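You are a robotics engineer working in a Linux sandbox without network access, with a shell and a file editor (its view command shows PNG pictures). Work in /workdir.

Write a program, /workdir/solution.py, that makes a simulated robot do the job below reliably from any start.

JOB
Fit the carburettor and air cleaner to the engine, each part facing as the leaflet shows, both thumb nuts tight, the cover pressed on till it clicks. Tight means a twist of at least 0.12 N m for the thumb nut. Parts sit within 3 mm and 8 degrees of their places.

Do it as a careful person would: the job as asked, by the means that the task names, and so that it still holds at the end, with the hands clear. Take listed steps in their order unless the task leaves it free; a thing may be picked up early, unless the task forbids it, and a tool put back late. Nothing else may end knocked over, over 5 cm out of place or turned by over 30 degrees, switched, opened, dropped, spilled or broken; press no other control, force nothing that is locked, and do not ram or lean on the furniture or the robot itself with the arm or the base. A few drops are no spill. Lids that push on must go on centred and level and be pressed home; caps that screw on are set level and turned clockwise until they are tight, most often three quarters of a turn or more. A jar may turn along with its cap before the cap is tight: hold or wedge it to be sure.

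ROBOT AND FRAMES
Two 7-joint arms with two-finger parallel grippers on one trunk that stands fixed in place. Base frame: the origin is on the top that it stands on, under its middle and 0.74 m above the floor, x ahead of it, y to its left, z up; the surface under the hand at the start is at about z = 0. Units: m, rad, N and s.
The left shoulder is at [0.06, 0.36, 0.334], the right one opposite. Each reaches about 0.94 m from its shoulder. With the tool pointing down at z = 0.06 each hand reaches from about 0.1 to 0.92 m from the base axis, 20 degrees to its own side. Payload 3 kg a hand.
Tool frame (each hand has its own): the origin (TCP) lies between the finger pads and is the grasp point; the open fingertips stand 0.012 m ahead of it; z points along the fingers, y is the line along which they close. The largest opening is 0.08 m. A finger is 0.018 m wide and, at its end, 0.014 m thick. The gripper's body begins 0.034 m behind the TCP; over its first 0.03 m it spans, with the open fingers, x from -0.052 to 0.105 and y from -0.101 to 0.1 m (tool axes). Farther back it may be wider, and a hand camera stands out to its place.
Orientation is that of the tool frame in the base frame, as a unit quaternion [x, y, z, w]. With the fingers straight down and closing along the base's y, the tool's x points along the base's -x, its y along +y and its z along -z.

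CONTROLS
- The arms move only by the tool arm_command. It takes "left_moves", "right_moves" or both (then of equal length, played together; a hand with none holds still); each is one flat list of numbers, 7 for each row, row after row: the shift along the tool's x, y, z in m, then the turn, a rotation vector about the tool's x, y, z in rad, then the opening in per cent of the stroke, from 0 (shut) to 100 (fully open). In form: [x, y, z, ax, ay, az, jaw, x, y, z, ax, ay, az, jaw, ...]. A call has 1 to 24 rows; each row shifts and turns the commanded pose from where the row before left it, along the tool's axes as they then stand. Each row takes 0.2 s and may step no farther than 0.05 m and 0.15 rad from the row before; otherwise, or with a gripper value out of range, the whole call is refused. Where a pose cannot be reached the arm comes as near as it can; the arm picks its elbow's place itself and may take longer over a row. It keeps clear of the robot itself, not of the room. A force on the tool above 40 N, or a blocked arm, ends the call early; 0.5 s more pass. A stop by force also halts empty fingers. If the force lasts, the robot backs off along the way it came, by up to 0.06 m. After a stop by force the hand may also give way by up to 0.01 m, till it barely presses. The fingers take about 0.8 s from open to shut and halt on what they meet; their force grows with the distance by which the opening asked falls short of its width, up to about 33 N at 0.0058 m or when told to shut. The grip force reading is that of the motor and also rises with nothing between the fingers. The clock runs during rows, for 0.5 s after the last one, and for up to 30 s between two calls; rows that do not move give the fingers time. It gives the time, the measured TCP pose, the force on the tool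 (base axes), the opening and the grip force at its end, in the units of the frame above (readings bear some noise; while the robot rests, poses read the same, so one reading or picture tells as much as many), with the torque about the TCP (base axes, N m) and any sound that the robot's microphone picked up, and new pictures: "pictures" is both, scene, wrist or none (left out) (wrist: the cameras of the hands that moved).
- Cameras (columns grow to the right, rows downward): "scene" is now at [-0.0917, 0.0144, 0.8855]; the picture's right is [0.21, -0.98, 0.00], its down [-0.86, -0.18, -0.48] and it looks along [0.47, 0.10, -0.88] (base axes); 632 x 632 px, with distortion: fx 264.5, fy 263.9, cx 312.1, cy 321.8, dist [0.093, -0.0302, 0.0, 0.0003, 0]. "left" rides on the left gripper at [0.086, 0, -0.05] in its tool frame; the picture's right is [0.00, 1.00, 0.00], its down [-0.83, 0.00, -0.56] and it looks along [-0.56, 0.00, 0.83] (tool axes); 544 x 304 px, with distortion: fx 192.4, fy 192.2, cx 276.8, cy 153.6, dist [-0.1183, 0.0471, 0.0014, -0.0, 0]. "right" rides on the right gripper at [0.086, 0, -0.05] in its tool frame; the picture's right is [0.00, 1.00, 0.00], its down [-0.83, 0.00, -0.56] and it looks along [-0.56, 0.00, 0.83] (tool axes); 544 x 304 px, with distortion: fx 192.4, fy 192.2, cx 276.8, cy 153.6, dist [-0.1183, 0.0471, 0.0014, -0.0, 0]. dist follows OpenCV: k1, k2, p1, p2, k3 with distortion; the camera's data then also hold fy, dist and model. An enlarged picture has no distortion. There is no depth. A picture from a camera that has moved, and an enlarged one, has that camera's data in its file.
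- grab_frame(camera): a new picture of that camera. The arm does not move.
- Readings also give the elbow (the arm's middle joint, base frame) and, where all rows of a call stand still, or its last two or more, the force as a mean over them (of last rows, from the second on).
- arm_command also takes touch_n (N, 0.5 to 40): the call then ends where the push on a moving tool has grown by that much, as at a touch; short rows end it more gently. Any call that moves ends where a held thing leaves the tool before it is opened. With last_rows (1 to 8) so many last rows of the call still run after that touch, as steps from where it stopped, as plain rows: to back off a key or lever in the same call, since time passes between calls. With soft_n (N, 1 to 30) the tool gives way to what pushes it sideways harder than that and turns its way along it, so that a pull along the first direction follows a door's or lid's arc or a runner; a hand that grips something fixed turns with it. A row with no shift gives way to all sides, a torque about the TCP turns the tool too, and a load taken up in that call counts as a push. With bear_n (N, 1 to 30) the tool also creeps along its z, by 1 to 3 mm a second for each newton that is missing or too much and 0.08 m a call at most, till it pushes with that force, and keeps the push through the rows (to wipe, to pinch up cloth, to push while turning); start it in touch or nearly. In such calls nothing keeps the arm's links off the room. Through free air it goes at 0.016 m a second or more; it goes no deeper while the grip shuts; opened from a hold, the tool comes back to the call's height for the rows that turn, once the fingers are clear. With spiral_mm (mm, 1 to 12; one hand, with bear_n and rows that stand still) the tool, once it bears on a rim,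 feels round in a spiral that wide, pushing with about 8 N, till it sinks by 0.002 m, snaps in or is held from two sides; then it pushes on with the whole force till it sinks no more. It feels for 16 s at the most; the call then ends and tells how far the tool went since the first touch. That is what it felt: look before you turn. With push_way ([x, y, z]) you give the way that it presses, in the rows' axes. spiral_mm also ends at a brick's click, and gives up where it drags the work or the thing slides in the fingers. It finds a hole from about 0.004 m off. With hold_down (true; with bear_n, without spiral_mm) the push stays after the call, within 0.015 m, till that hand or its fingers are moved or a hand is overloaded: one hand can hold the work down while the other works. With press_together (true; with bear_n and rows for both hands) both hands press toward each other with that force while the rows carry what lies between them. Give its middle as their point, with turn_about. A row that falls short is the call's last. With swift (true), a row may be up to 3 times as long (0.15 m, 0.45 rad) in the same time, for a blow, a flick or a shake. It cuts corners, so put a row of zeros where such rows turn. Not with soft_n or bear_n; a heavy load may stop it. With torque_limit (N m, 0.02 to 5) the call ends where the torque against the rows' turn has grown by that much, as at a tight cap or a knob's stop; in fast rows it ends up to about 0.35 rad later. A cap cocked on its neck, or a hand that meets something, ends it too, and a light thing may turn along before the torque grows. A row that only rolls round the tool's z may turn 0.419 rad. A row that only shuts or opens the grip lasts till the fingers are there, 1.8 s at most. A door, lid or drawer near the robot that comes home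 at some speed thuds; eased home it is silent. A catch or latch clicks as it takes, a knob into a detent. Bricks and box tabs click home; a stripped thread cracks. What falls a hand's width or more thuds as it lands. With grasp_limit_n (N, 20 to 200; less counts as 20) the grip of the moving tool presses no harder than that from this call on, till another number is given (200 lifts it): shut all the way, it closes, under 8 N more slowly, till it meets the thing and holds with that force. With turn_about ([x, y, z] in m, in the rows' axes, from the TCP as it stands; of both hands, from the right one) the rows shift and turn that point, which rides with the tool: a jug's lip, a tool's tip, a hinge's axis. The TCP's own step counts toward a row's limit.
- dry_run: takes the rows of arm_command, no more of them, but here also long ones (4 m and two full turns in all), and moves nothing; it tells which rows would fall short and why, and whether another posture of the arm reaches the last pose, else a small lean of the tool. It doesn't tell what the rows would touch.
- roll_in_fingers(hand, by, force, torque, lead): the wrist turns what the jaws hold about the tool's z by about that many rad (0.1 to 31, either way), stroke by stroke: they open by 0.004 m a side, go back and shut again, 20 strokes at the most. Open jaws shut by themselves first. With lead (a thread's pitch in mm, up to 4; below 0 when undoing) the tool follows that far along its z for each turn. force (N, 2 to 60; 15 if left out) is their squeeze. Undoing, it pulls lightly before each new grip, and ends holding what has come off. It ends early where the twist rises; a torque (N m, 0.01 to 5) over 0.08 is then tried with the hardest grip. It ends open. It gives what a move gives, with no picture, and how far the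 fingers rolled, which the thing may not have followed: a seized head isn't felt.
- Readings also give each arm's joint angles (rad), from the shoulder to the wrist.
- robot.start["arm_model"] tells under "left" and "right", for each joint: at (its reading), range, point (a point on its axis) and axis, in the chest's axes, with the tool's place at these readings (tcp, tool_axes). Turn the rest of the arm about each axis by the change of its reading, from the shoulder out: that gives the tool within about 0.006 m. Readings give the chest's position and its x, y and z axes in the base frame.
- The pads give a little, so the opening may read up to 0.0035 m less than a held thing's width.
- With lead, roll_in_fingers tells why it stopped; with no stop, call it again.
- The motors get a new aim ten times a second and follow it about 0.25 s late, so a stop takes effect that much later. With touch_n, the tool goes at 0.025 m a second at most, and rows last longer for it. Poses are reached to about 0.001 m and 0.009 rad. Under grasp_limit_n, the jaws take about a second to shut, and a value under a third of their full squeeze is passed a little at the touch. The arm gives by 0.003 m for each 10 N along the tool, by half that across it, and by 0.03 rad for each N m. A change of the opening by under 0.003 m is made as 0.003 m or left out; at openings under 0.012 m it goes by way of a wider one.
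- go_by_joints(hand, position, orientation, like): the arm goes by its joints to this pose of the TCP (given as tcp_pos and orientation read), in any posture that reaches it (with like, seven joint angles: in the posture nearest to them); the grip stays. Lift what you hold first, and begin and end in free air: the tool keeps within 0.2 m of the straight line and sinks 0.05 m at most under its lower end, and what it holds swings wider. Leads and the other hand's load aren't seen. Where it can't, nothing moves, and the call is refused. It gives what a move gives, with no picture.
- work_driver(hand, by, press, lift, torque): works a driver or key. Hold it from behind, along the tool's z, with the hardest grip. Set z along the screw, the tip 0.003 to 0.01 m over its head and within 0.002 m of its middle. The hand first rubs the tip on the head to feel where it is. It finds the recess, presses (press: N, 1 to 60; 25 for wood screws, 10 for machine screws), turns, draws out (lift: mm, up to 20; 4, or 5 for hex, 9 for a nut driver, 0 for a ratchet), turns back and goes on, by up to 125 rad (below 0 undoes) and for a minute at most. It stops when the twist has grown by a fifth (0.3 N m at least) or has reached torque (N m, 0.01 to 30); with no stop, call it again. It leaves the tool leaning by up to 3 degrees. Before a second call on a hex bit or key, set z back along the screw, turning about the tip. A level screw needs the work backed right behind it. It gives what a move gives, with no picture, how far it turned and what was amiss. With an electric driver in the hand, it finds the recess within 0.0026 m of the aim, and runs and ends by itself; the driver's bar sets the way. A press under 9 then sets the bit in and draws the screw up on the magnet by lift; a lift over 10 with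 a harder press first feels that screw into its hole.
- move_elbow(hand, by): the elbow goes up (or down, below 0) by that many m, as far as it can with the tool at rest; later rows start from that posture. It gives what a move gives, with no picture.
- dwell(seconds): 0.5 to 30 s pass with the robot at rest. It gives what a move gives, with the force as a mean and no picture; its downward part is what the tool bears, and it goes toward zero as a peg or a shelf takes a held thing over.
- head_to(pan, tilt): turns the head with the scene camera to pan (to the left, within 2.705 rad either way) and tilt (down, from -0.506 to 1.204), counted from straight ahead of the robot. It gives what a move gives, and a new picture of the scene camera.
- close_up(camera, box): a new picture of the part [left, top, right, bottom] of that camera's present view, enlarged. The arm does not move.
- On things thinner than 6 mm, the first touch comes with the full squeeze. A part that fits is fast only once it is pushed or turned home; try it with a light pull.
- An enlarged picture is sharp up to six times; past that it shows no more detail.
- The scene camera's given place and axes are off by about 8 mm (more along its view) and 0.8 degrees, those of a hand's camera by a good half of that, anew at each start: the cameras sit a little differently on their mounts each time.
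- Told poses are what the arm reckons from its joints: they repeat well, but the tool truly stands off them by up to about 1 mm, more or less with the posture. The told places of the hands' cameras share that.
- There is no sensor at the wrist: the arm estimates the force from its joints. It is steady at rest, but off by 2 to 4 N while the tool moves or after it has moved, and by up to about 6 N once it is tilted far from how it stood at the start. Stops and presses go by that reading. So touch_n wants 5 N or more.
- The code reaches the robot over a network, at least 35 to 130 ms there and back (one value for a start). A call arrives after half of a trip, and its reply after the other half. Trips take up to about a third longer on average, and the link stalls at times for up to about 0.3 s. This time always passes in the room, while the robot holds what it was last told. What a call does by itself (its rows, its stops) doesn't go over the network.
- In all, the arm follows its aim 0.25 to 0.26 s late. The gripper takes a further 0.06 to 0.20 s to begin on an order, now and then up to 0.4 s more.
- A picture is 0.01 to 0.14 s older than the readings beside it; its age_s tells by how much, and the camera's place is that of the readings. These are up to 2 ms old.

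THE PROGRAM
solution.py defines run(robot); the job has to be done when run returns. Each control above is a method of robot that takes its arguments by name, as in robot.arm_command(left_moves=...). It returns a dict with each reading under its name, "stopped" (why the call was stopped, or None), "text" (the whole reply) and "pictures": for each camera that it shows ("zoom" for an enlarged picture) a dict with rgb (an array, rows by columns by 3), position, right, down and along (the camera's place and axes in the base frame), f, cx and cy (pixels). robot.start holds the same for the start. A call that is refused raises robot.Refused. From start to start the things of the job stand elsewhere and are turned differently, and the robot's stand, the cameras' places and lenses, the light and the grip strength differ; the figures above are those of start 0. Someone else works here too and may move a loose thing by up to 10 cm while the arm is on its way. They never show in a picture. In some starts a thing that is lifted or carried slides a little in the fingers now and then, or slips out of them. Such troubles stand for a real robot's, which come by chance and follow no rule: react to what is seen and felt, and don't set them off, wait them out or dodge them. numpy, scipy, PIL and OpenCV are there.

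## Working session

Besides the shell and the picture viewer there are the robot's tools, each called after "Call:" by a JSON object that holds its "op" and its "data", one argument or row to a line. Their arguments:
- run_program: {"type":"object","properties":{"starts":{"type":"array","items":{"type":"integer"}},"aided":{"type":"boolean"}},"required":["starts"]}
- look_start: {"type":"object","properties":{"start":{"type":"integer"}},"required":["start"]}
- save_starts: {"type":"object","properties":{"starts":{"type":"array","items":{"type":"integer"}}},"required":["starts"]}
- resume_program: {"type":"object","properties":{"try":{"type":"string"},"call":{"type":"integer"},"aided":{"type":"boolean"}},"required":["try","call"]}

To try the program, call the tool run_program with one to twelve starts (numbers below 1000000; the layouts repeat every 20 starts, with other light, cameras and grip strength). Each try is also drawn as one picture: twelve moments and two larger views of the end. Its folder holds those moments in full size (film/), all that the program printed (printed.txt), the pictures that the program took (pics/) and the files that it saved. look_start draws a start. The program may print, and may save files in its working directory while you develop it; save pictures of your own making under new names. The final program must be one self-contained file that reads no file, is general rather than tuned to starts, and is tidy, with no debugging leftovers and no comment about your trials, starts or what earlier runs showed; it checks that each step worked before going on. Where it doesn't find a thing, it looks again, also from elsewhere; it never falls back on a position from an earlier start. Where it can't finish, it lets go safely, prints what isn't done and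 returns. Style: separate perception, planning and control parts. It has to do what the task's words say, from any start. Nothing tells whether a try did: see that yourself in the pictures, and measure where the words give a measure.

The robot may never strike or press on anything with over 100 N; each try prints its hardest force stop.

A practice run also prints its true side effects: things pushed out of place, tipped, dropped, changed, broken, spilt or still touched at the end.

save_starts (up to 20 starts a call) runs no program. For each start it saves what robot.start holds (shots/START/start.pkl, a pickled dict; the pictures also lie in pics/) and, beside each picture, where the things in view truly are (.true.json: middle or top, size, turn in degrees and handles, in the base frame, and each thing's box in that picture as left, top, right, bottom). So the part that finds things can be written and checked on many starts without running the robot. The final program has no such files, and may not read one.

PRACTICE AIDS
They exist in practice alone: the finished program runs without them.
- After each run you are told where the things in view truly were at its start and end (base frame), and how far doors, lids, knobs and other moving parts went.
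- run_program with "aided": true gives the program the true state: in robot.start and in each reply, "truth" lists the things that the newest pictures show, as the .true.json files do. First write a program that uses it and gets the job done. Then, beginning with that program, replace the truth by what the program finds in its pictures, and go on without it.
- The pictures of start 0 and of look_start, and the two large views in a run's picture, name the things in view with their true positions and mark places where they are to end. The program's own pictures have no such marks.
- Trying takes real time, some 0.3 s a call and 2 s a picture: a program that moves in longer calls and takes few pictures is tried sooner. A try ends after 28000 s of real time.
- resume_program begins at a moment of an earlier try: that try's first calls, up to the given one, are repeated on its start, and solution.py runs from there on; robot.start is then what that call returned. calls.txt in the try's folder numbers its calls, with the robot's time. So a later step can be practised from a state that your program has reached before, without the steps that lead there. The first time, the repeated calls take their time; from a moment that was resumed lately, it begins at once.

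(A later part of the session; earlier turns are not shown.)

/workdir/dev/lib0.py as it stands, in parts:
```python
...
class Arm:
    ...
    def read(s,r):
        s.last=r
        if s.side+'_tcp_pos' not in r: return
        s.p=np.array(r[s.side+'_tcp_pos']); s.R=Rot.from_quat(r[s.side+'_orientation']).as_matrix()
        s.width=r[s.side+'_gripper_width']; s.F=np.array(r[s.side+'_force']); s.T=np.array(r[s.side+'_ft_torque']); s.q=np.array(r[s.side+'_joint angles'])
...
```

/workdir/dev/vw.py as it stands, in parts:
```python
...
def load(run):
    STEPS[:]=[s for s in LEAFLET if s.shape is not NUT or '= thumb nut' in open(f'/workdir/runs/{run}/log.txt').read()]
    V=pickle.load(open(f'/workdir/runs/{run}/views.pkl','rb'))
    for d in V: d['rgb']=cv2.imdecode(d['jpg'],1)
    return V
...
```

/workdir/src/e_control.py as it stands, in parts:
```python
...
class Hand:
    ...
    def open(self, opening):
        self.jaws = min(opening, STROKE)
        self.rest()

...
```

```bash
cd /workdir && ls && cat dev/build.sh && cat dev/t33.py && cat dev/t32.py
```

```text
dev
mont.py
pics
runs
shots
solution.py
src
src_v1
src_v2
src_v3
src_v4
src_v5
src_v6
src_v7
start0
#!/bin/bash
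# build.sh final | build.sh [extra files]
cd /workdir
if [ "$1" = final ]; then cat src/[a-f]_*.py > solution.py; else cat src/[a-f]_*.py dev/harness.py "$@" > solution.py; fi
python3 -c "import ast;ast.parse(open('/workdir/solution.py').read())" && wc -l solution.py
# last true pose of every part on the engine, relative to its seat
import glob,sys,pickle,numpy as np
Z={'intake gasket':(99,118),'insulator block':(107,),'baffle plate':(127.5,),'new carburettor':(136,),'filter base':(160,),'thumb nut':(165,),'pleated element':(173,),'pre-filter sleeve':(172,),'filter cover':(185,)}
R={}
for f in sorted(sum((glob.glob(f'/workdir/runs/{r}_start*/views.pkl') for r in sys.argv[1:]),[])):
    V=pickle.load(open(f,'rb')); last={}
    for d in V:
        T=d['truth'] or []
        for t in T:
            if t['name']=='short engine': e=np.array(t['centre'])*1e3+(0,-5,0)
        for t in T:
            if t['name'] in Z:
                c=np.array(t['centre'])*1e3
                if np.hypot(*(c-e)[:2])<30 and 90<c[2]<200:
                    z=min(Z[t['name']],key=lambda z:abs(z-c[2])); o=c-e; o[2]=c[2]-z
                    if t['name']=='new carburettor': o-=(-6.3,2.2,0)
                    key=(t['name'],z)
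                    if t['name']=='thumb nut': key=(t['name'],int(np.sign(o[1]))); o[1]-=22*key[1]
                    last[key]=(*o,t['tilt'],(t['yaw']+90+90)%180-90 if t['name'] in('intake gasket','insulator block','filter base') else t['yaw']+90 if t['name'] in('baffle plate','new carburettor') else 0)
    if len(last)!=11: print(f.split('/')[-2],'only',len(last))
    for k,v in last.items():
        R.setdefault(k,[]).append(v)
        if np.linalg.norm(v[:3])>2.2 or v[3]>3 or abs(v[4])>4: print(f.split('/')[-2],k,np.round(v,1))
for k,v in R.items(): v=np.array(v); print(k,len(v),'max |xyz| %.1f tilt %.0f yaw %.0f'%(np.linalg.norm(v[:,:3],axis=1).max(),v[:,3].max(),np.abs(v[:,4]).max()))
import glob,re,sys,numpy as np
run2,last,ends,bias=[],[],[],[]
for f in sorted(sum((glob.glob(f'/workdir/runs/{r}_start*/log.txt') for r in sys.argv[1:]),[])):
    seqs=[];cur=[]
    for l in open(f):
        m=re.search(r'(?:tighten|straddle) (match|refine) thumb nut sup ([\d.]+) col [\d.]+ \[\s*\S+\s+\S+\s+([\d.]+)\s*\].*ERR \[\s*\S+\s+\S+\s+(\S+)\s*\] true tilt \d+ yaw (\S+)',l)
        if m:
            if m.group(1)=='match':
                if len(cur)>1: seqs.append(cur)
                cur=[]
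            cur.append((float(m.group(3)),float(m.group(5)),float(m.group(4))))
    if len(cur)>1: seqs.append(cur)
    for s in seqs:
        s=np.array(s); rot=(-np.diff(s[:,1])+10)%360-10; z=s[1:,0]
        for k in range(2,len(z)):
            if rot[k]>215 and rot[k-1]>215: run2.append(z[k-2]-z[k])
        last.append(rot[-1]); ends.append(z[-1]-165)
        if abs(rot[-1])>6: print(f.split('/')[-2],rot[-4:],z[-4:].round(1))
print('running two-stroke drop: n',len(run2),'mean %.2f sd %.2f'%(np.mean(run2),np.std(run2)),np.sort(run2)[:8].round(1))
print('last stroke rotation',np.sort(last).astype(int)); print('end heights',np.sort(ends).round(1))
```

```bash
cd /workdir && wc -l src/*.py && cat src/f_job.py
```

```text
  167 src/a_geometry.py
  293 src/b_catalogue.py
  381 src/c_perception.py
  395 src/d_planning.py
  152 src/e_control.py
  516 src/f_job.py
 1904 total


# =============================================================================
# The job
# =============================================================================

ATTEMPTS = 24
# Where the hands look over the bench from: ahead of the robot, and aside from the engine.
OVERVIEWS = ((0.365, -0.24), (0.365, 0.24), (0.33, 0.05), (0.33, -0.05), (0.33, 0.42), (0.33, -0.42),
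             (0.45, -0.15), (0.45, 0.15))
STROKE_TURN, STROKES = 10 * ROW_ROLL, 18
# Where else to try a part that lands on a rim: along the camera's line of sight, then across it.
PROBES = np.array([(0, 0), (-1.3, 0), (1.3, 0), (0, -1.3), (0, 1.3), (-2.6, 0), (2.6, 0)]) * MM


class GiveUp(Exception):
    """The job cannot be finished."""


@dataclass
class Load:
    """The part in the working hand."""
    part: Part
    grip: Grip
    hold: np.ndarray        # the tool's pose in the part's frame
    tries: int = 0          # how often it has been offered to the engine


class Job:
    """Works through the leaflet, one hand at a time, and checks each step before the next."""

    def __init__(self, robot):
        self.scene = Scene()
        self.planner = Planner(robot.start, self.scene)
        self.hands = {side: Hand(robot, side) for side in SIDES}
        self.hand = self.hands['right']     # the one at work
        self.way_out = []                   # poses that lead it back up to free air
        self.load = None
        self.calibrated, self.parked, self.done = set(), set(), []

    def run(self):
        self.persist('engine', self.survey)
        for step in LEAFLET:
            self.fit(step)
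            self.done.append(step)

    def fit(self, step):
        self.persist(step.shape.name, partial(self.attempt, step))

    def persist(self, name, task):
        """Does the task, and after a setback takes stock and does it again."""
        for attempt in range(ATTEMPTS):
            try:
                if attempt:
                    self.recover()
                return task()
            except Setback as setback:
                print(f'{name}: {setback}')
        raise GiveUp(f'too many setbacks with the {name}')

    def recover(self):
        """Finds out whether the part is still in the hand, and lifts the hand clear."""
        if self.load:
            self.hand.rest()
            if not self.is_gripping(self.load.grip):
                self.load.part.pose, self.load = None, None
        if not self.load and self.hand.jaws == 0:
            self.hand.open(self.hand.opening + 8 * MM)
        self.withdraw()

    def stand_down(self):
        """Puts down what is in the hand, on the board or else where it is, and lifts the hand clear."""
        for measure in (self.recover, self.set_down, self.let_go, self.withdraw):
            try:
                measure()
            except (Setback, GiveUp, self.hand.robot.Refused) as why:
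                print(f'While clearing the hand: {why}.')

    def let_go(self):
        """Lowers the load straight down till it touches something, and leaves it there."""
        if self.load:
            self.way_out = [self.hand.aim]
            self.hand.feel(shift(z=-self.hand.aim[2, 3]) @ self.hand.aim)
            self.hand.open(self.load.grip.release)
            self.load = None

    # ---- getting about ------------------------------------------------------

    def withdraw(self):
        """Lifts the hand along the way out. If the robot itself is in the way, shifts that for the next try."""
        hand = self.hand
        way = [pose for pose in self.way_out if pose[2, 3] > hand.pose[2, 3]]
        try:
            for stops, speed in ((way[:1], STEADY), (way[1:], FAST)):
                if stops:
                    hand.glide(*stops, speed=speed)
        except Setback:
            if hand.hindered:
                aside = shift(*0.015 * self.planner.outward(hand.pose), 3 * MM)
                self.way_out = [aside @ pose for pose in (hand.aim, *way)]
            raise
        self.way_out = []

    def go(self, hand, pose):
        """Takes a hand to a pose in free air. Returns whether it can get there."""
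        joints = self.planner.chains[hand.side].posture(pose)
        return joints is not None and hand.travel(pose, joints)

    def park(self, side):
        if side not in self.parked:
            self.go(self.hands[side], shift(0.3, 0.66 * SIDES[side], 0.38) @ pointing_down(0.9 * SIDES[side]))
            self.parked.add(side)

    def take_turn(self, side):
        """Puts one hand to work, with the other out of its way."""
        self.withdraw()
        self.park(next(other for other in SIDES if other != side))
        self.parked.discard(side)
        self.hand = self.hands[side]
        if side not in self.calibrated and self.scene.engine is not None:
            self.calibrate()
        return self.hand

    # ---- looking ------------------------------------------------------------

    def overview(self, side, x, y):
        """The whole picture of a hand's camera from high over a place on the bench, or None."""
        hand = self.take_turn(side)
        return hand.look() if self.go(hand, shift(x, y, 0.42) @ pointing_down(0, 0.35)) else None

    def look_at(self, shape, pose, margin):
        return self.hand.look(apply(pose, shape.hull), margin)

    def screens(self):
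        """What may hide the engine from the camera, apart from the fingers."""
        return [(self.load.part.shape.solids, self.hand.pose @ inverse(self.load.hold))] if self.load else []

    def survey(self):
        self.find_engine()
        self.scene.bench = self.scene.engine

    def find_engine(self):
        """Looks for the engine's blue stand from one place after another, and then closely at its flange."""
        scene, shape = self.scene, self.scene.assembly()
        for side, y in (('right', -0.1), ('left', 0.1), ('right', -0.3), ('left', 0.3)):
            view = self.overview(side, 0.365, y)
            for spot in colour_spots(view, 'blue', 0.11, 0.02)[:2] if view else ():
                spot[2] = FLANGE_Z
                if not self.go(self.hand, self.planner.viewpoint(side, spot, 0.34)):
                    continue
                view = self.hand.look(spot, 0.07 + shape.radius)
                sighting = identify(shape, view, spot, 0.07)
                if sighting.sure:
                    flange = match(shape, view, [levelled(sighting.pose, sighting.pose[2, 3])], 0.012, UPRIGHT).pose
                    scene.move_engine(face_engine(self.hand.look(spot, 0.18), levelled(flange, FLANGE_Z)))
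                    return self.calibrate()
        raise GiveUp('the engine is not to be seen')

    def calibrate(self):
        """Finds how the camera sits on the hand, from views of the flange from several sides."""
        hand, engine, shape = self.hand, self.scene.engine, self.scene.assembly()
        target = engine[:3, 3] + (0, 0, STUD_HEIGHT * MM / 2)
        views, flanges = [], []
        for distance, yaw, pitch, angle in ((0.34, 0, 0.35, 12), (0.21, -75, 0, 38), (0.22, 0, -0.1, 32),
                                            (0.21, 105, 0, 38), (0.24, 20, 0.3, 52), (0.26, -40, 0.1, 30),
                                            (0.26, 60, 0.1, 30)):
            if len(views) == 5:
                break
            if self.go(hand, self.planner.viewpoint(hand.side, target, distance, yaw * DEG, pitch, angle * DEG)):
                view = self.look_at(shape, engine, 0.025)
                sighting = match(shape, view, [engine @ turn(z=a) for a in (-0.06, 0, 0.06)], 0.03, UPRIGHT)
                if sighting.sure:
                    views.append(view)
                    flanges.append(sighting.pose)
        if len(views) < 3:
            raise GiveUp(f'the {hand.side} camera does not make out the flange')
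        hand.mount, flange = find_mount(shape, views, flanges)
        self.scene.move_engine(nearest_twin(ENGINE, levelled(flange, FLANGE_Z), engine))
        self.calibrated.add(hand.side)

    def search(self):
        """Looks over the bench from one place after another, and then on and against the things
        that stand there, till all parts are found."""
        scene = self.scene
        for on_top, (x, y) in product((False, True), OVERVIEWS):
            missing = [part for part in scene.parts if part.pose is None]
            if not missing:
                return
            view = self.overview('left' if y > 0 else 'right', x, scene.bench[1, 3] + y)
            if view:
                view.balance(scene.bench)
                self.hand.cast = view.cast
                for part in sorted(missing, key=lambda part: -part.shape.radius):
                    self.seek(part, self.planner.haunts(part.shape, view, on_top))

    def seek(self, part, spots):
        """Zooms in on the spots till one of them is the part."""
        shape, scene = part.shape, self.scene
        kin = [other for other in scene.stack() + scene.loose() if other.shape is shape]
        slack, merit = 0.008 + shape.radius / 2, 0.0
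        for spot in spots:
            view = self.hand.look(spot, shape.radius + slack)
            sighting = identify(shape, view, spot, slack)
            middle = apply(sighting.pose, shape.middle[None])
            known = any(np.linalg.norm(other.middle - middle) < 0.014 for other in kin)
            if sighting.sure and sighting.merit > merit and not known and not view.hides(middle):
                part.pose, merit = lift_onto_bench(shape, view, sighting.pose, scene.bench), sighting.merit
            if merit > 0.95:
                return

    def sight_engine(self):
        """Measures again where the engine stands."""
        shape, engine = self.scene.assembly(), self.scene.engine
        sighting = match(shape, self.look_at(shape, engine, 0.008), [engine], 0.008, STANDING, self.screens())
        if sighting.support < 0.55:
            self.set_down()
            self.find_engine()
            raise Setback('the engine was not where it had been')
        trust = 0.4 if is_near(sighting.pose, engine, 1.5 * MM, 2 * DEG) else 1.0
        self.scene.move_engine(levelled(between(engine, sighting.pose, trust), FLANGE_Z))

    def sight_load(self):
        """Measures how the part sits in the fingers."""
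        load, shape = self.load, self.load.part.shape
        pose = self.hand.pose @ inverse(load.hold)
        view = self.look_at(shape, pose, 0.008)
        swung = [self.hand.pose @ turn(y=angle * DEG) @ inverse(load.hold)
                 for angle in (0, -8, 8, -18, 18, -32, 32)]
        sighting = better(refine(shape, [view], pose), match(shape, view, [pose], 0.004))
        if sighting.support < 0.8:
            sighting = better(sighting, match(shape, view, swung, 0.012), 0.1)
        if not sighting.sure:
            load.tries += 1
            raise Setback('it is not in the fingers as it should be')
        seen = nearest_twin(shape, end_for_end(shape, view, sighting.pose), pose)
        if is_near(seen, pose, 1.2 * MM, 2.5 * DEG):
            seen = refine(shape, [view], pose, CLAMPED).pose
        load.hold = inverse(seen) @ self.hand.pose
        if not is_near(seen, pose, 6 * MM, 8 * DEG):
            raise Setback('it has shifted in the fingers')

    def sight_seated(self, part):
        """The pose of a part on the engine, or None if it is not seen there."""
        shape, seat = part.shape, self.scene.seat(part.step)
        screens = [(self.scene.assembly(part).solids, self.scene.engine)]
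        guesses = [shift(z=rise * MM) @ seat for rise in (0, 6, 12, 20, 30, 40, 50)]
        for yaw in (None, -50, 50):
            if yaw is None or self.go(self.hand, self.planner.viewpoint(
                    self.hand.side, part.middle, 0.17 + shape.radius, yaw * DEG, 0, 40 * DEG)):
                view = self.hand.look(apply(np.array(guesses)[[0, 2]], shape.hull).reshape(-1, 3), 0.008)
                sighting = better(*(refine(shape, [view], guess, SLIDING, screens) for guess in guesses[:2]), 0.03)
                if sighting.support < 0.8:
                    sighting = better(sighting, match(shape, view, guesses, 0.004, SLIDING, screens), 0.03)
                if sighting.sure and sighting.colour > 0.15:
                    return sighting.pose
        return None

    # ---- the steps ----------------------------------------------------------

    def attempt(self, step):
        """Carries a step on from wherever it stands: find, fetch, insert, check, and make fast."""
        if self.load and self.load.part.shape is not step.shape:
            self.set_down()
        if not self.load:
            self.search()
        spare = [part for part in self.scene.parts if part.shape is step.shape and part.step in (None, step)]
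        part = self.load.part if self.load else min(spare, key=lambda part: (not part.step, part.pose is None))
        if not part.step:
            if not self.load:
                self.fetch(part, step)
            self.insert(step)
        pose = self.sight_seated(part)
        if pose is None:
            part.step = part.pose = None
            raise Setback('it is not on the engine')
        if step.shape is NUT:
            self.tighten(part, pose)
        elif not is_near(pose, self.scene.seat(step), 2.5 * MM, 6 * DEG) or not self.has_caught(part):
            self.push_home(part)

    def has_caught(self, part):
        """Whether the part has been heard to click, if it is one that must."""
        return part.shape is not COVER or self.hand.clicked

    def fetch(self, part, step):
        """Picks the part up for the engine. Where it lies too awkwardly, lays it or a neighbour out afresh."""
        if part.pose is None:
            raise GiveUp(f'the {part.shape.name} is not to be found')
        if self.take(part, self.planner.to_engine(step)):
            return
        for moved in (part, *self.scene.neighbours(part)):
            if any(self.take(moved, errand) for errand in self.planner.to_board(moved)):
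                self.set_down()
                self.inspect(moved)
                raise Setback(f'the {moved.shape.name} had to be laid out afresh')
        part.misses = []
        self.inspect(part)
        raise Setback('there is no way to take hold of it')

    def take(self, part, errand):
        """Picks the part up in a way that suits the errand. Returns whether there is one."""
        for fetch in self.planner.transfers(part, errand):
            if self.approach(part, fetch):
                self.pick(part, fetch)
                return True
        return False

    def inspect(self, part):
        """Takes a close look at a loose part."""
        hand = self.take_turn('left' if part.pose[1, 3] > self.scene.bench[1, 3] else 'right')
        middle, part.pose = part.middle, None
        for pitch in (0.1, 0.35, 0.6):
            if self.go(hand, self.planner.viewpoint(hand.side, middle, 0.33, 0, pitch)):
                view = hand.look(middle, part.shape.radius + 0.025)
                sighting = identify(part.shape, view, middle, 0.025)
                if sighting.sure:
                    part.pose = lift_onto_bench(part.shape, view, sighting.pose, self.scene.bench)
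                return

    def approach(self, part, fetch):
        """Takes the hand to the top of the way down. Returns whether the arm can go all of it."""
        hand = self.take_turn(fetch.side)
        grasp = part.pose @ fetch.hold
        return hand.travel(fetch.gate, fetch.joints) and hand.can_follow(
            [grasp @ shift(z=-HOVER), grasp @ shift(z=5 * MM)])

    def close_in(self, part, fetch):
        """Brings the hand down over the part in two stages, with a look after each. Returns the grasp."""
        hand, shape, planned, views = self.hand, part.shape, part.pose, []
        for back, move in ((HOVER, partial(hand.glide, speed=FAST)), (NEAR, partial(self.descend, force=NUDGE))):
            self.way_out.insert(0, hand.aim)
            move(part.pose @ fetch.hold @ shift(z=-back))
            views.append(self.look_at(shape, part.pose, 0.015))
            sighting = track(shape, views[-1], part.pose, 0.012)
            if not sighting.sure:
                part.pose = None
                raise Setback('it is no longer where it was')
            if len(views) > 1:
                joint = better(*(refine(shape, views, pose) for pose in (sighting.pose, part.pose)))
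                sighting = better(settle(shape, views, joint), sighting, 0.15)
            seen = lift_onto_bench(shape, views[-1], sighting.pose, self.scene.bench)
            part.pose = nearest_twin(shape, seen, planned)
            clear = self.planner.clear_hold(part, fetch.grip, fetch.ideal)
            if not clear or not is_near(part.pose, planned, 0.015, 12 * DEG):
                raise Setback('it lies otherwise than it seemed')
        return part.pose @ clear[0]

    def pick(self, part, fetch):
        """Goes down from the gate, grips the part and lifts it."""
        hand, grip = self.hand, fetch.grip
        hand.jaws, hand.clicked, hand.dropped = grip.opening, False, False
        part.misses.append(part.pose @ fetch.hold)
        grasp = self.close_in(part, fetch)
        hand.glide(grasp @ shift(z=-0.8 * NEAR), speed=SLOW)
        if grip.bottoms:
            self.descend(grasp, speed=CREEP, beyond=5 * MM)
            hand.glide(shift(z=-2 * MM) @ hand.aim, speed=CREEP)
        else:
            self.descend(grasp)
        # The fingers centre the part between them.
        hold = inverse(part.pose) @ hand.pose @ shift(y=(inverse(hand.pose) @ grasp)[1, 3])
        hand.shut(part.shape.squeeze)
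        if not self.is_gripping(grip):
            raise Setback('the fingers did not close on it')
        self.load, part.misses = Load(part, grip, hold), []
        self.way_out.insert(0, shift(z=12 * MM) @ hand.aim)
        self.withdraw()

    def descend(self, target, force=TOUCH, speed=SLOW, beyond=0.0):
        """Feels the empty hand down to the target. A touch on the way puts the loose parts in doubt."""
        self.hand.feel(target @ shift(z=beyond), force, speed)
        if (inverse(target) @ self.hand.pose)[2, 3] > -2.5 * MM:
            return
        if not self.hand.stopped:
            raise Setback('the arm fell short')
        for part in self.scene.loose():
            part.pose = None
        raise Setback('the fingers touched something on the way down')

    def is_gripping(self, grip):
        """Whether the jaws stand at the part's width, and nothing has left them."""
        return not self.hand.dropped and -5 < self.hand.opening / MM - grip.width < 2.5

    def deliver(self, errand):
        """Takes the load to the top of the way down to its goal. Returns that way, or None."""
        hand, load = self.hand, self.load
        delivery = self.planner.delivery(hand.side, load.part, load.grip, load.hold, errand)
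        if delivery and hand.travel(delivery.gate, delivery.joints) and hand.can_follow(
                [shift(z=delivery.drop) @ delivery.goal @ load.hold]):
            return delivery
        return None

    def set_down(self):
        """Puts the load on a free spot of the board."""
        hand, load = self.hand, self.load
        if not load:
            return
        self.withdraw()
        delivery = next(filter(None, map(self.deliver, self.planner.to_board(load.part))), None)
        if not delivery:
            raise GiveUp(f'there is no room to put the {load.part.shape.name} down')
        tool = shift(z=delivery.drop) @ delivery.goal @ load.hold
        self.way_out = [shift(z=HOVER) @ tool, delivery.gate]
        hand.glide(self.way_out[0], shift(z=NEAR) @ tool)
        hand.feel(shift(z=-3 * MM) @ tool)
        hand.open(load.grip.release)
        load.part.pose, self.load = delivery.goal, None
        load.part.layings += 1
        self.withdraw()

    def insert(self, step):
        """Lines the load up over the engine, lowers it to its seat and lets go; the cover is pressed on."""
        hand, scene, load = self.hand, self.scene, self.load
        part = load.part
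        delivery = load.tries < 2 and self.deliver(self.planner.to_engine(step))
        if not delivery:
            self.set_down()
            raise Setback('it needs a fresh grip')
        self.sight_load()
        self.sight_engine()
        goal = nearest_twin(part.shape, scene.seat(step), delivery.goal)
        entry = shift(z=scene.top() + ENTRY - goal[2, 3]) @ goal
        self.way_out = [shift(z=rise) @ entry @ load.hold for rise in (0.03, GATE)]
        hand.glide(self.way_out[0], shift(z=0.004) @ entry @ load.hold)
        load.tries += 1
        if not self.lower(step, goal, entry[2, 3], delivery.drop):
            raise Setback('it does not find its place')
        if part.shape is COVER:
            hand.feel(shift(z=-0.025) @ hand.aim, PRESS, CREEP)
        hand.open(load.grip.release)
        self.load, part.step, part.pose = None, step, scene.seat(step)
        self.withdraw()

    def lower(self, step, goal, height, drop):
        """Lowers the load from a height, a little aside after each miss. Returns whether it went on."""
        hand, load, shape = self.hand, self.load, step.shape
        guided = FLANGE_Z + step.guided * MM
        for probe in PROBES:
            self.sight_load()
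            aside = frame(turn(z=heading(hand.pose))[:3, :2] @ probe) @ goal
            above = shift(z=height - goal[2, 3]) @ aside @ load.hold
            hand.glide(above, speed=SLOW)
            bottom = goal[2, 3] + drop - (0 if drop else 3 * MM)
            hand.feel(shift(z=max(bottom - height, -ENTRY - 5 * MM)) @ above, NUDGE, CREEP)
            if shape.fold:      # where one hole misses its stud, the part swings in the fingers
                self.sight_load()
            if not hand.stopped:
                hand.feel(shift(z=bottom - height) @ above, NUDGE)
            level = (hand.pose @ inverse(load.hold) @ frame(shape.middle))[2, 3] - shape.height / 2
            if not hand.stopped or level < guided or not self.is_gripping(load.grip):
                return True
            height = min(height, level + ENTRY)
            hand.glide(shift(z=height - level) @ hand.aim, speed=SLOW)
        return False

    def push_home(self, part):
        """Pushes a part on the engine down with the shut fingers, and feels whether it is seated."""
        hand, way = self.hand, self.planner.push(self.hand.side, part)
        if not way or not hand.travel(way.gate, way.joints):
            raise Setback('it is out of reach for a push')
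        hand.open(0.0)
        above = shift(z=way.gate[2, 3] - way.goal[2, 3]) @ way.goal
        self.way_out = [above]
        hand.glide(above)
        hand.feel(shift(z=-0.02) @ way.goal, PRESS if part.shape is COVER else NUDGE)
        if hand.pose[2, 3] > way.goal[2, 3] + 1 * MM or not self.has_caught(part):
            raise Setback('it will not go home')
        self.withdraw()

    def straddle(self, nut, seat):
        """Sets the open fingers round a nut on its stud, wound back for a stroke. Returns the nut's pose."""
        hand, chain = self.hand, self.planner.chains[self.hand.side]
        reach = seat[:2, 3] - chain.shoulder[:2]
        tool = frame(seat[:3, 3] + (0, 0, NUT.height + 2 * MM)) @ pointing_down(np.arctan2(reach[1], reach[0]))
        gate = shift(z=0.07) @ tool
        if not self.go(hand, gate):
            raise Setback('the nut is out of reach')
        hand.jaws = NUT.grips[0].release + 2 * MM
        self.way_out = [gate]
        hand.glide(shift(z=0.025) @ tool)
        nut = match(NUT, self.look_at(NUT, nut, 0.008), [levelled(nut, nut[2, 3])], 0.003, LEVEL).pose
        tool[:2, 3] = (nut[:2, 3] + seat[:2, 3]) / 2
        hand.glide(shift(z=0.022) @ tool, speed=SLOW)
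        self.descend(tool)
        middle = (chain.low[6] + chain.high[6]) / 2
        hand.roll((middle - hand.joints[6]) * chain.roll_sense - STROKE_TURN / 2)
        return nut

    def tighten(self, part, nut):
        """Turns a nut clockwise with the hardest grip, watching it sink, till it sits and will turn no more."""
        seat = self.scene.seat(part.step)
        nut = self.straddle(nut, seat)
        sighting = match(NUT, self.look_at(NUT, nut, 0.008), [nut], 0.004, HEIGHT_KNOWN)
        heights = []
        while sighting.sure and len(heights) < STROKES:
            self.hand.stroke(STROKE_TURN, 1.0 * MM)
            sighting = refine(NUT, [self.look_at(NUT, sighting.pose, 0.008)], sighting.pose, SCREWING)
            heights.append(sighting.pose[2, 3] - seat[2, 3])
            # A free nut sinks by 2 mm in three strokes. Round a seated one the fingers slide at their full twist.
            stalled = len(heights) > 3 and heights[-4] - heights[-1] < 0.6 * MM
            if sighting.sure and stalled and heights[-1] < 3.5 * MM:
                return self.withdraw()
        raise Setback('it is not seen to run down')


def run(robot):
    """Does the job, or leaves things safe and tells what is still to do."""
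    job = Job(robot)
    try:
        job.run()
    except (GiveUp, Setback, robot.Refused) as why:
        job.stand_down()
        left = ', '.join(step.shape.name for step in LEAFLET[len(job.done):])
        print(f'Stopped: {why}. Not fitted: {left}.')
    else:
        print('The carburettor and the air cleaner are fitted.')
```

```bash
cd /workdir && python3 - <<'E'
s=open('dev/t33.py').read()
s=s.replace("V=pickle.load(open(f,'rb')); last={}","V=pickle.load(open(f,'rb')); last={}; e=None")
s=s.replace("            if t['name'] in Z:\n","            if t['name'] in Z and e is not None:\n")
open('dev/t33.py','w').write(s)
E
python3 dev/t33.py 021 027 028; dev/build.sh
```

```text
021_start82 only 10
027_start120 only 7
028_start136 ('pre-filter sleeve', 172) [ 2. -1.  0.  0.  0.]
('intake gasket', 118) 36 max |xyz| 1.4 tilt 0 yaw 1
('intake gasket', 99) 36 max |xyz| 1.4 tilt 0 yaw 0
('insulator block', 107) 36 max |xyz| 1.7 tilt 0 yaw 1
('baffle plate', 127.5) 36 max |xyz| 1.5 tilt 0 yaw 1
('new carburettor', 136) 36 max |xyz| 1.1 tilt 0 yaw 1
('filter base', 160) 36 max |xyz| 1.4 tilt 0 yaw 1
('thumb nut', -1) 36 max |xyz| 1.0 tilt 0 yaw 0
('thumb nut', 1) 35 max |xyz| 0.0 tilt 0 yaw 0
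('pleated element', 173) 35 max |xyz| 1.4 tilt 0 yaw 0
('pre-filter sleeve', 172) 35 max |xyz| 2.2 tilt 0 yaw 0
('filter cover', 185) 34 max |xyz| 1.4 tilt 0 yaw 0
1999 solution.py
```

```bash
cd /workdir && cat src/e_control.py && cat dev/harness.py
```

```text
# =============================================================================
# Control
# =============================================================================

ROW_TIME, ROWS_PER_CALL = 0.2, 24
ROW_TURN, ROW_ROLL = 0.13, 0.415            # rad in a row, and in a row that only rolls
FAST, STEADY, SLOW, CREEP = 0.2, 0.1, 0.025, 0.012      # m/s
TOUCH, NUDGE, PRESS = 7.0, 11.0, 38.0                   # N


class Setback(Exception):
    """Something did not go as planned; the step may be tried again."""


class Hand:
    """One arm with its gripper and its camera."""

    def __init__(self, robot, side):
        self.robot, self.side = robot, side
        self.lens = robot.start['pictures'][side]
        self.mount, self.cast = CAMERA_MOUNT, np.zeros(3, np.float32)
        self.jaws = STROKE
        self.clicked = self.dropped = False
        self.note(robot.start)

    def note(self, reply, aim=None):
        """Takes in a reply. Rows go on from the aim, about which the measured pose scatters."""
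        self.pose = frame(reply[self.side + '_tcp_pos'],
                          Rotation.from_quat(reply[self.side + '_orientation']).as_matrix())
        self.opening = reply[self.side + '_gripper_width']
        self.joints = np.array(reply[self.side + '_joint angles'])
        self.stopped = reply['stopped']
        self.clicked |= any(line.startswith('heard') and ('snap' in line or 'click' in line)
                            for line in reply['text'].splitlines())
        self.dropped |= 'left the tool' in (self.stopped or '')
        self.hindered = 'out of reach' in reply['text']
        self.aim = self.pose if aim is None or self.stopped or self.hindered else aim

    def play(self, rows, **options):
        """Plays rows of shift, turn and opening. Returns whether all of them ran."""
        for first in range(0, len(rows), ROWS_PER_CALL):
            call, aim = np.array(rows[first:first + ROWS_PER_CALL], float), self.aim
            for row in call:
                aim = aim @ shift(*row[:3]) @ turn(*row[3:6])
            call[:, 6] *= 100 / STROKE
            self.note(self.robot.arm_command(**{self.side + '_moves': call.ravel().tolist()}, **options), aim)
            if self.stopped:
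                return False
        return True

    def rows(self, stops, speed):
        """Rows along straight lines through the stops."""
        rows, here = [], self.aim
        for stop in stops:
            step = step_between(here, stop)
            count = max(np.linalg.norm(step[:3]) / (speed * ROW_TIME), np.linalg.norm(step[3:]) / ROW_TURN)
            count = int(np.ceil(count - 1e-6))
            for _ in range(count):
                axes = here[:3, :3].T
                rows.append([*(axes @ step[:3] / count), *(axes @ step[3:] / count), self.jaws])
                here = nudged(here, step / count)
        return rows

    def arrive(self, target):
        """Checks that the last move ended at the target."""
        if self.stopped:
            raise Setback(self.stopped.split(';')[0])
        if not is_near(self.pose, target, 4 * MM, 2 * DEG):
            self.aim = self.pose
            raise Setback('the arm fell short')
        self.aim = between(self.aim, self.pose, 0.25)

    def glide(self, *stops, speed=STEADY):
        """Moves along straight lines through the stops."""
        self.play(self.rows(stops, speed))
        self.arrive(stops[-1])

    def feel(self, target, force=TOUCH, speed=SLOW):
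        """Moves slowly toward the target till the tool touches something."""
        self.play(self.rows([target], speed), touch_n=force)

    def can_follow(self, stops):
        """Asks the robot whether the stops are in reach, without moving."""
        rows = np.array(self.rows(stops, FAST)[:ROWS_PER_CALL])
        rows[:, 6] *= 100 / STROKE
        reply = self.robot.dry_run(**{self.side + '_moves': rows.ravel().tolist()})
        return 'every row is in reach' in reply['text']

    def travel(self, target, joints):
        """Goes by the joints through free air. Returns whether the robot would."""
        for like in (joints, self.joints):
            try:
                reply = self.robot.go_by_joints(
                    hand=self.side, position=target[:3, 3].tolist(), like=like.tolist(),
                    orientation=Rotation.from_matrix(target[:3, :3]).as_quat().tolist())
            except self.robot.Refused:
                continue
            self.note(reply, target)
            self.arrive(target)
            return True
        return False

    def open(self, opening):
        self.jaws = min(opening, STROKE)
        self.rest()

    def rest(self):
        self.play([[0] * 6 + [self.jaws]] * 2)

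    def shut(self, force):
        self.jaws = 0.0
        self.play([[0] * 7] * 2, grasp_limit_n=force)

    def roll_rows(self, angle, opening):
        count = int(np.ceil(abs(angle) / ROW_ROLL))
        return [[0] * 5 + [angle / count, opening]] * count

    def roll(self, angle):
        if not self.play(self.roll_rows(angle, self.jaws)):
            raise Setback('the fingers met something as they turned')

    def stroke(self, angle, push):
        """Grips hard, leans on what it holds and turns it; then lets go and winds back."""
        opening = self.jaws
        rows = [[0] * 7, [0, 0, push, 0, 0, 0, 0], *self.roll_rows(angle, 0),
                [0] * 6 + [opening], [0, 0, -push, 0, 0, 0, opening], *self.roll_rows(-angle, opening)]
        if not self.play(rows, grasp_limit_n=200):
            raise Setback('a stroke was stopped')

    def raw_pixels(self, points):
        """Where points in the camera's frame lie in its plain, distorted picture."""
        lens = self.lens
        matrix = np.array([[lens['f'], 0, lens['cx']], [0, lens['f'], lens['cy']], [0, 0, 1]])
        return cv2.projectPoints(points, np.zeros(3), np.zeros(3), matrix, np.array(lens['dist']))[0][:, 0]

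    def look(self, points=None, margin=0.0):
        """A view that takes in the points and a margin round them; without points, all there is."""
        size = np.array(self.lens['rgb'].shape[1::-1])
        low, high = np.zeros(2), size
        if points is not None:
            local = apply(inverse(self.pose @ self.mount), np.atleast_2d(points))
            local[:, 2] = np.maximum(local[:, 2], 0.03)
            corners = np.vstack([local + (x * margin, y * margin, 0) for x in (-1, 1) for y in (-1, 1)])
            corners[:, :2] = np.clip(corners[:, :2] / corners[:, 2:], -1.6, 1.6) * corners[:, 2:]
            pixels = self.raw_pixels(corners)
            half = np.clip(np.ptp(pixels, axis=0) / 2, size / 12, size / 2)
            middle = np.clip((pixels.min(0) + pixels.max(0)) / 2, half, size - half)
            low, high = middle - half, middle + half
        reply = self.robot.close_up(camera=self.side, box=[int(edge) for edge in (*low, *high)])
        return View(reply['pictures']['zoom'], self.pose, self.opening, self.mount, self.cast)


# ---------------- development harness (not part of the final program) ----------------
import pickle, time, traceback, os, sys
np.set_printoptions(precision=1, suppress=True, linewidth=220)
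START = int(os.getcwd().rsplit('start', 1)[-1]) if 'start' in os.getcwd() else -1
VIEWS, STATE = [], {'t': 0.0, 'truth': None, 'job': None}
NAMES = {'gasket': 'intake gasket', 'carburettor': 'new carburettor', 'filter element': 'pleated element', 'engine': 'short engine'}
def log(*a):
    with open('log.txt', 'a') as f: print('%6.1f' % STATE['t'], *a, file=f)
def extra(r):
    skip = ('time_s', 'left_', 'right_', 'chest', 'head', 'left joints', 'right joints', 'truth')
    return ' | '.join(l for l in r['text'].split('\n') if l and not l.startswith(skip))[:400]
class Spy:
    def __init__(s, robot): s.r, s.start, s.Refused, s.n = robot, robot.start, robot.Refused, 0
    def __getattr__(s, name):
        def call(**k):
            s.n += 1
            try: r = getattr(s.r, name)(**k)
            except s.Refused as e:
                log('#%d' % s.n, name, 'REFUSED', e); raise
            STATE['t'] = r.get('time_s', STATE['t'])
            if name == 'close_up': STATE['truth'] = r.get('truth'); return r
            if name == 'dry_run':
                if 'every row is in reach' not in r['text']: log('#%d' % s.n, 'DRY', r['text'][:500].replace('\n', ' | '))
                return r
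            if s.n == 1: log(sorted(r))
            side = k.get('hand') or ('left' if 'left_moves' in k else 'right')
            o = {a: b for a, b in k.items() if a not in ('left_moves', 'right_moves', 'hand', 'position', 'orientation', 'like')}
            log('#%d' % s.n, side[0], name[:3], len(k.get(side + '_moves', [])) // 7, o or '', 'p', np.array(r[side + '_tcp_pos']) * 1000, 'F', np.array(r[side + '_force']),
                'w %.1f g %.0f' % (r[side + '_gripper_width'] * 1000, r[side + '_grip_force']), 'q', np.array(r[side + '_joint angles']), extra(r))
            return r
        return call
_look = Hand.look
def look(self, *a, **k):
    v = _look(self, *a, **k); v.index = len(VIEWS); v.truth = STATE['truth']
    VIEWS.append(dict(jpg=cv2.imencode('.png', v.rgb, [cv2.IMWRITE_PNG_COMPRESSION, 1])[1], f=v.focal, cx=v.centre[0], cy=v.centre[1], tool=self.pose, width=self.opening, mount=self.mount, cast=self.cast,
                      side=self.side, tag=sys._getframe(2 if sys._getframe(1).f_code.co_name == 'look_at' else 1).f_code.co_name, truth=v.truth, t=STATE['t'], fits=[]))
    return v
Hand.look = look
DEPTH = [0]
def spy_fit(fn):
    def call(shape, views, *a, **k):
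        DEPTH[0] += 1
        try: s = fn(shape, views, *a, **k)
        finally: DEPTH[0] -= 1
        if DEPTH[0] == 0:
            v = views[-1] if isinstance(views, list) else views
            c = apply(s.pose, shape.middle[None])[0]; msg = ''
            ts = [t for t in v.truth or [] if t['name'] == NAMES.get(shape.name, shape.name)]
            if ts:
                t = min(ts, key=lambda t: np.linalg.norm(c - t['centre'])); tc = np.array(t['centre'])
                if shape.name == 'engine': tc += (0, -0.005, 0.008)
                if shape is BAFFLE: tc[2] -= 0.0112
                if shape is CARBURETTOR: tc -= s.pose[:3, :3] @ np.array([-0.002, -0.0075, 0])
                msg = 'ERR %s true tilt %s yaw %s' % ((c - tc) * 1000, t['tilt'], t['yaw'])
            log('   v%d' % v.index, sys._getframe(1).f_code.co_name, fn.__name__, shape.name, 'sup %.2f col %.2f' % (s.support, s.colour), c * 1000, 'tilt %.1f yaw %.1f' % (tilt(s.pose) / DEG, heading(s.pose) / DEG), msg)
            screens = k.get('screens', next((x for x in a if isinstance(x, list) and x and isinstance(x[0], tuple)), ()))
            VIEWS[v.index]['fits'].append((shape.name if shape.name != 'engine' else len(STATE['job'].scene.stack()), s.pose, s.support, s.colour, screens))
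        return s
    return call
match, identify, track, settle, refine = map(spy_fit, (match, identify, track, settle, refine))
_find_mount = find_mount
def find_mount(shape, views, flanges):
    DEPTH[0] += 1
    r = _find_mount(shape, views, flanges); sup = [refine(shape, [v], r[1], PINNED / 100).support for v in views]
    DEPTH[0] -= 1
    log('MOUNT', step_between(CAMERA_MOUNT, r[0]) * 1000, 'flange', r[1][:3, 3] * 1000, 'yaw %.2f' % (heading(r[1]) / DEG), 'support%', np.array(sup) * 100)
    return r
_approach = Job.approach
def approach(self, part, fetch):
    log('PLAN', part.shape.name, fetch.side, 'angle', fetch.grip.angle, 'relpitch %.0f tilt %.0f cost %.2f' % (180 - tilt(fetch.hold) / DEG, 180 - tilt(part.pose @ fetch.hold) / DEG, fetch.cost), fetch.joints)
    return _approach(self, part, fetch)
Job.approach = approach
_init = Job.__init__
def init(self, robot): _init(self, robot); STATE['job'] = self
Job.__init__ = init
_fit = Job.fit
def fit(self, step):
    log('=====', step.shape.name, 'cpu %.1f' % time.process_time(), 'real %.0f' % (time.time() - T0))
    try: return _fit(self, step)
    finally: pickle.dump(VIEWS, open('views.pkl', 'wb'))
Job.fit = fit
_print = print
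def print(*a, **k):
    if 'file' not in k: log('PRINT', *a)
    _print(*a, **k)
T0 = time.time()
_run = run
def run(robot):
    try: _run(Spy(robot))
    except Exception:
        log(traceback.format_exc()); _print(traceback.format_exc()[-300:])
    log('END cpu %.1f' % time.process_time(), 'real %.0f' % (time.time() - T0))
    pickle.dump(VIEWS, open('views.pkl', 'wb'))
```

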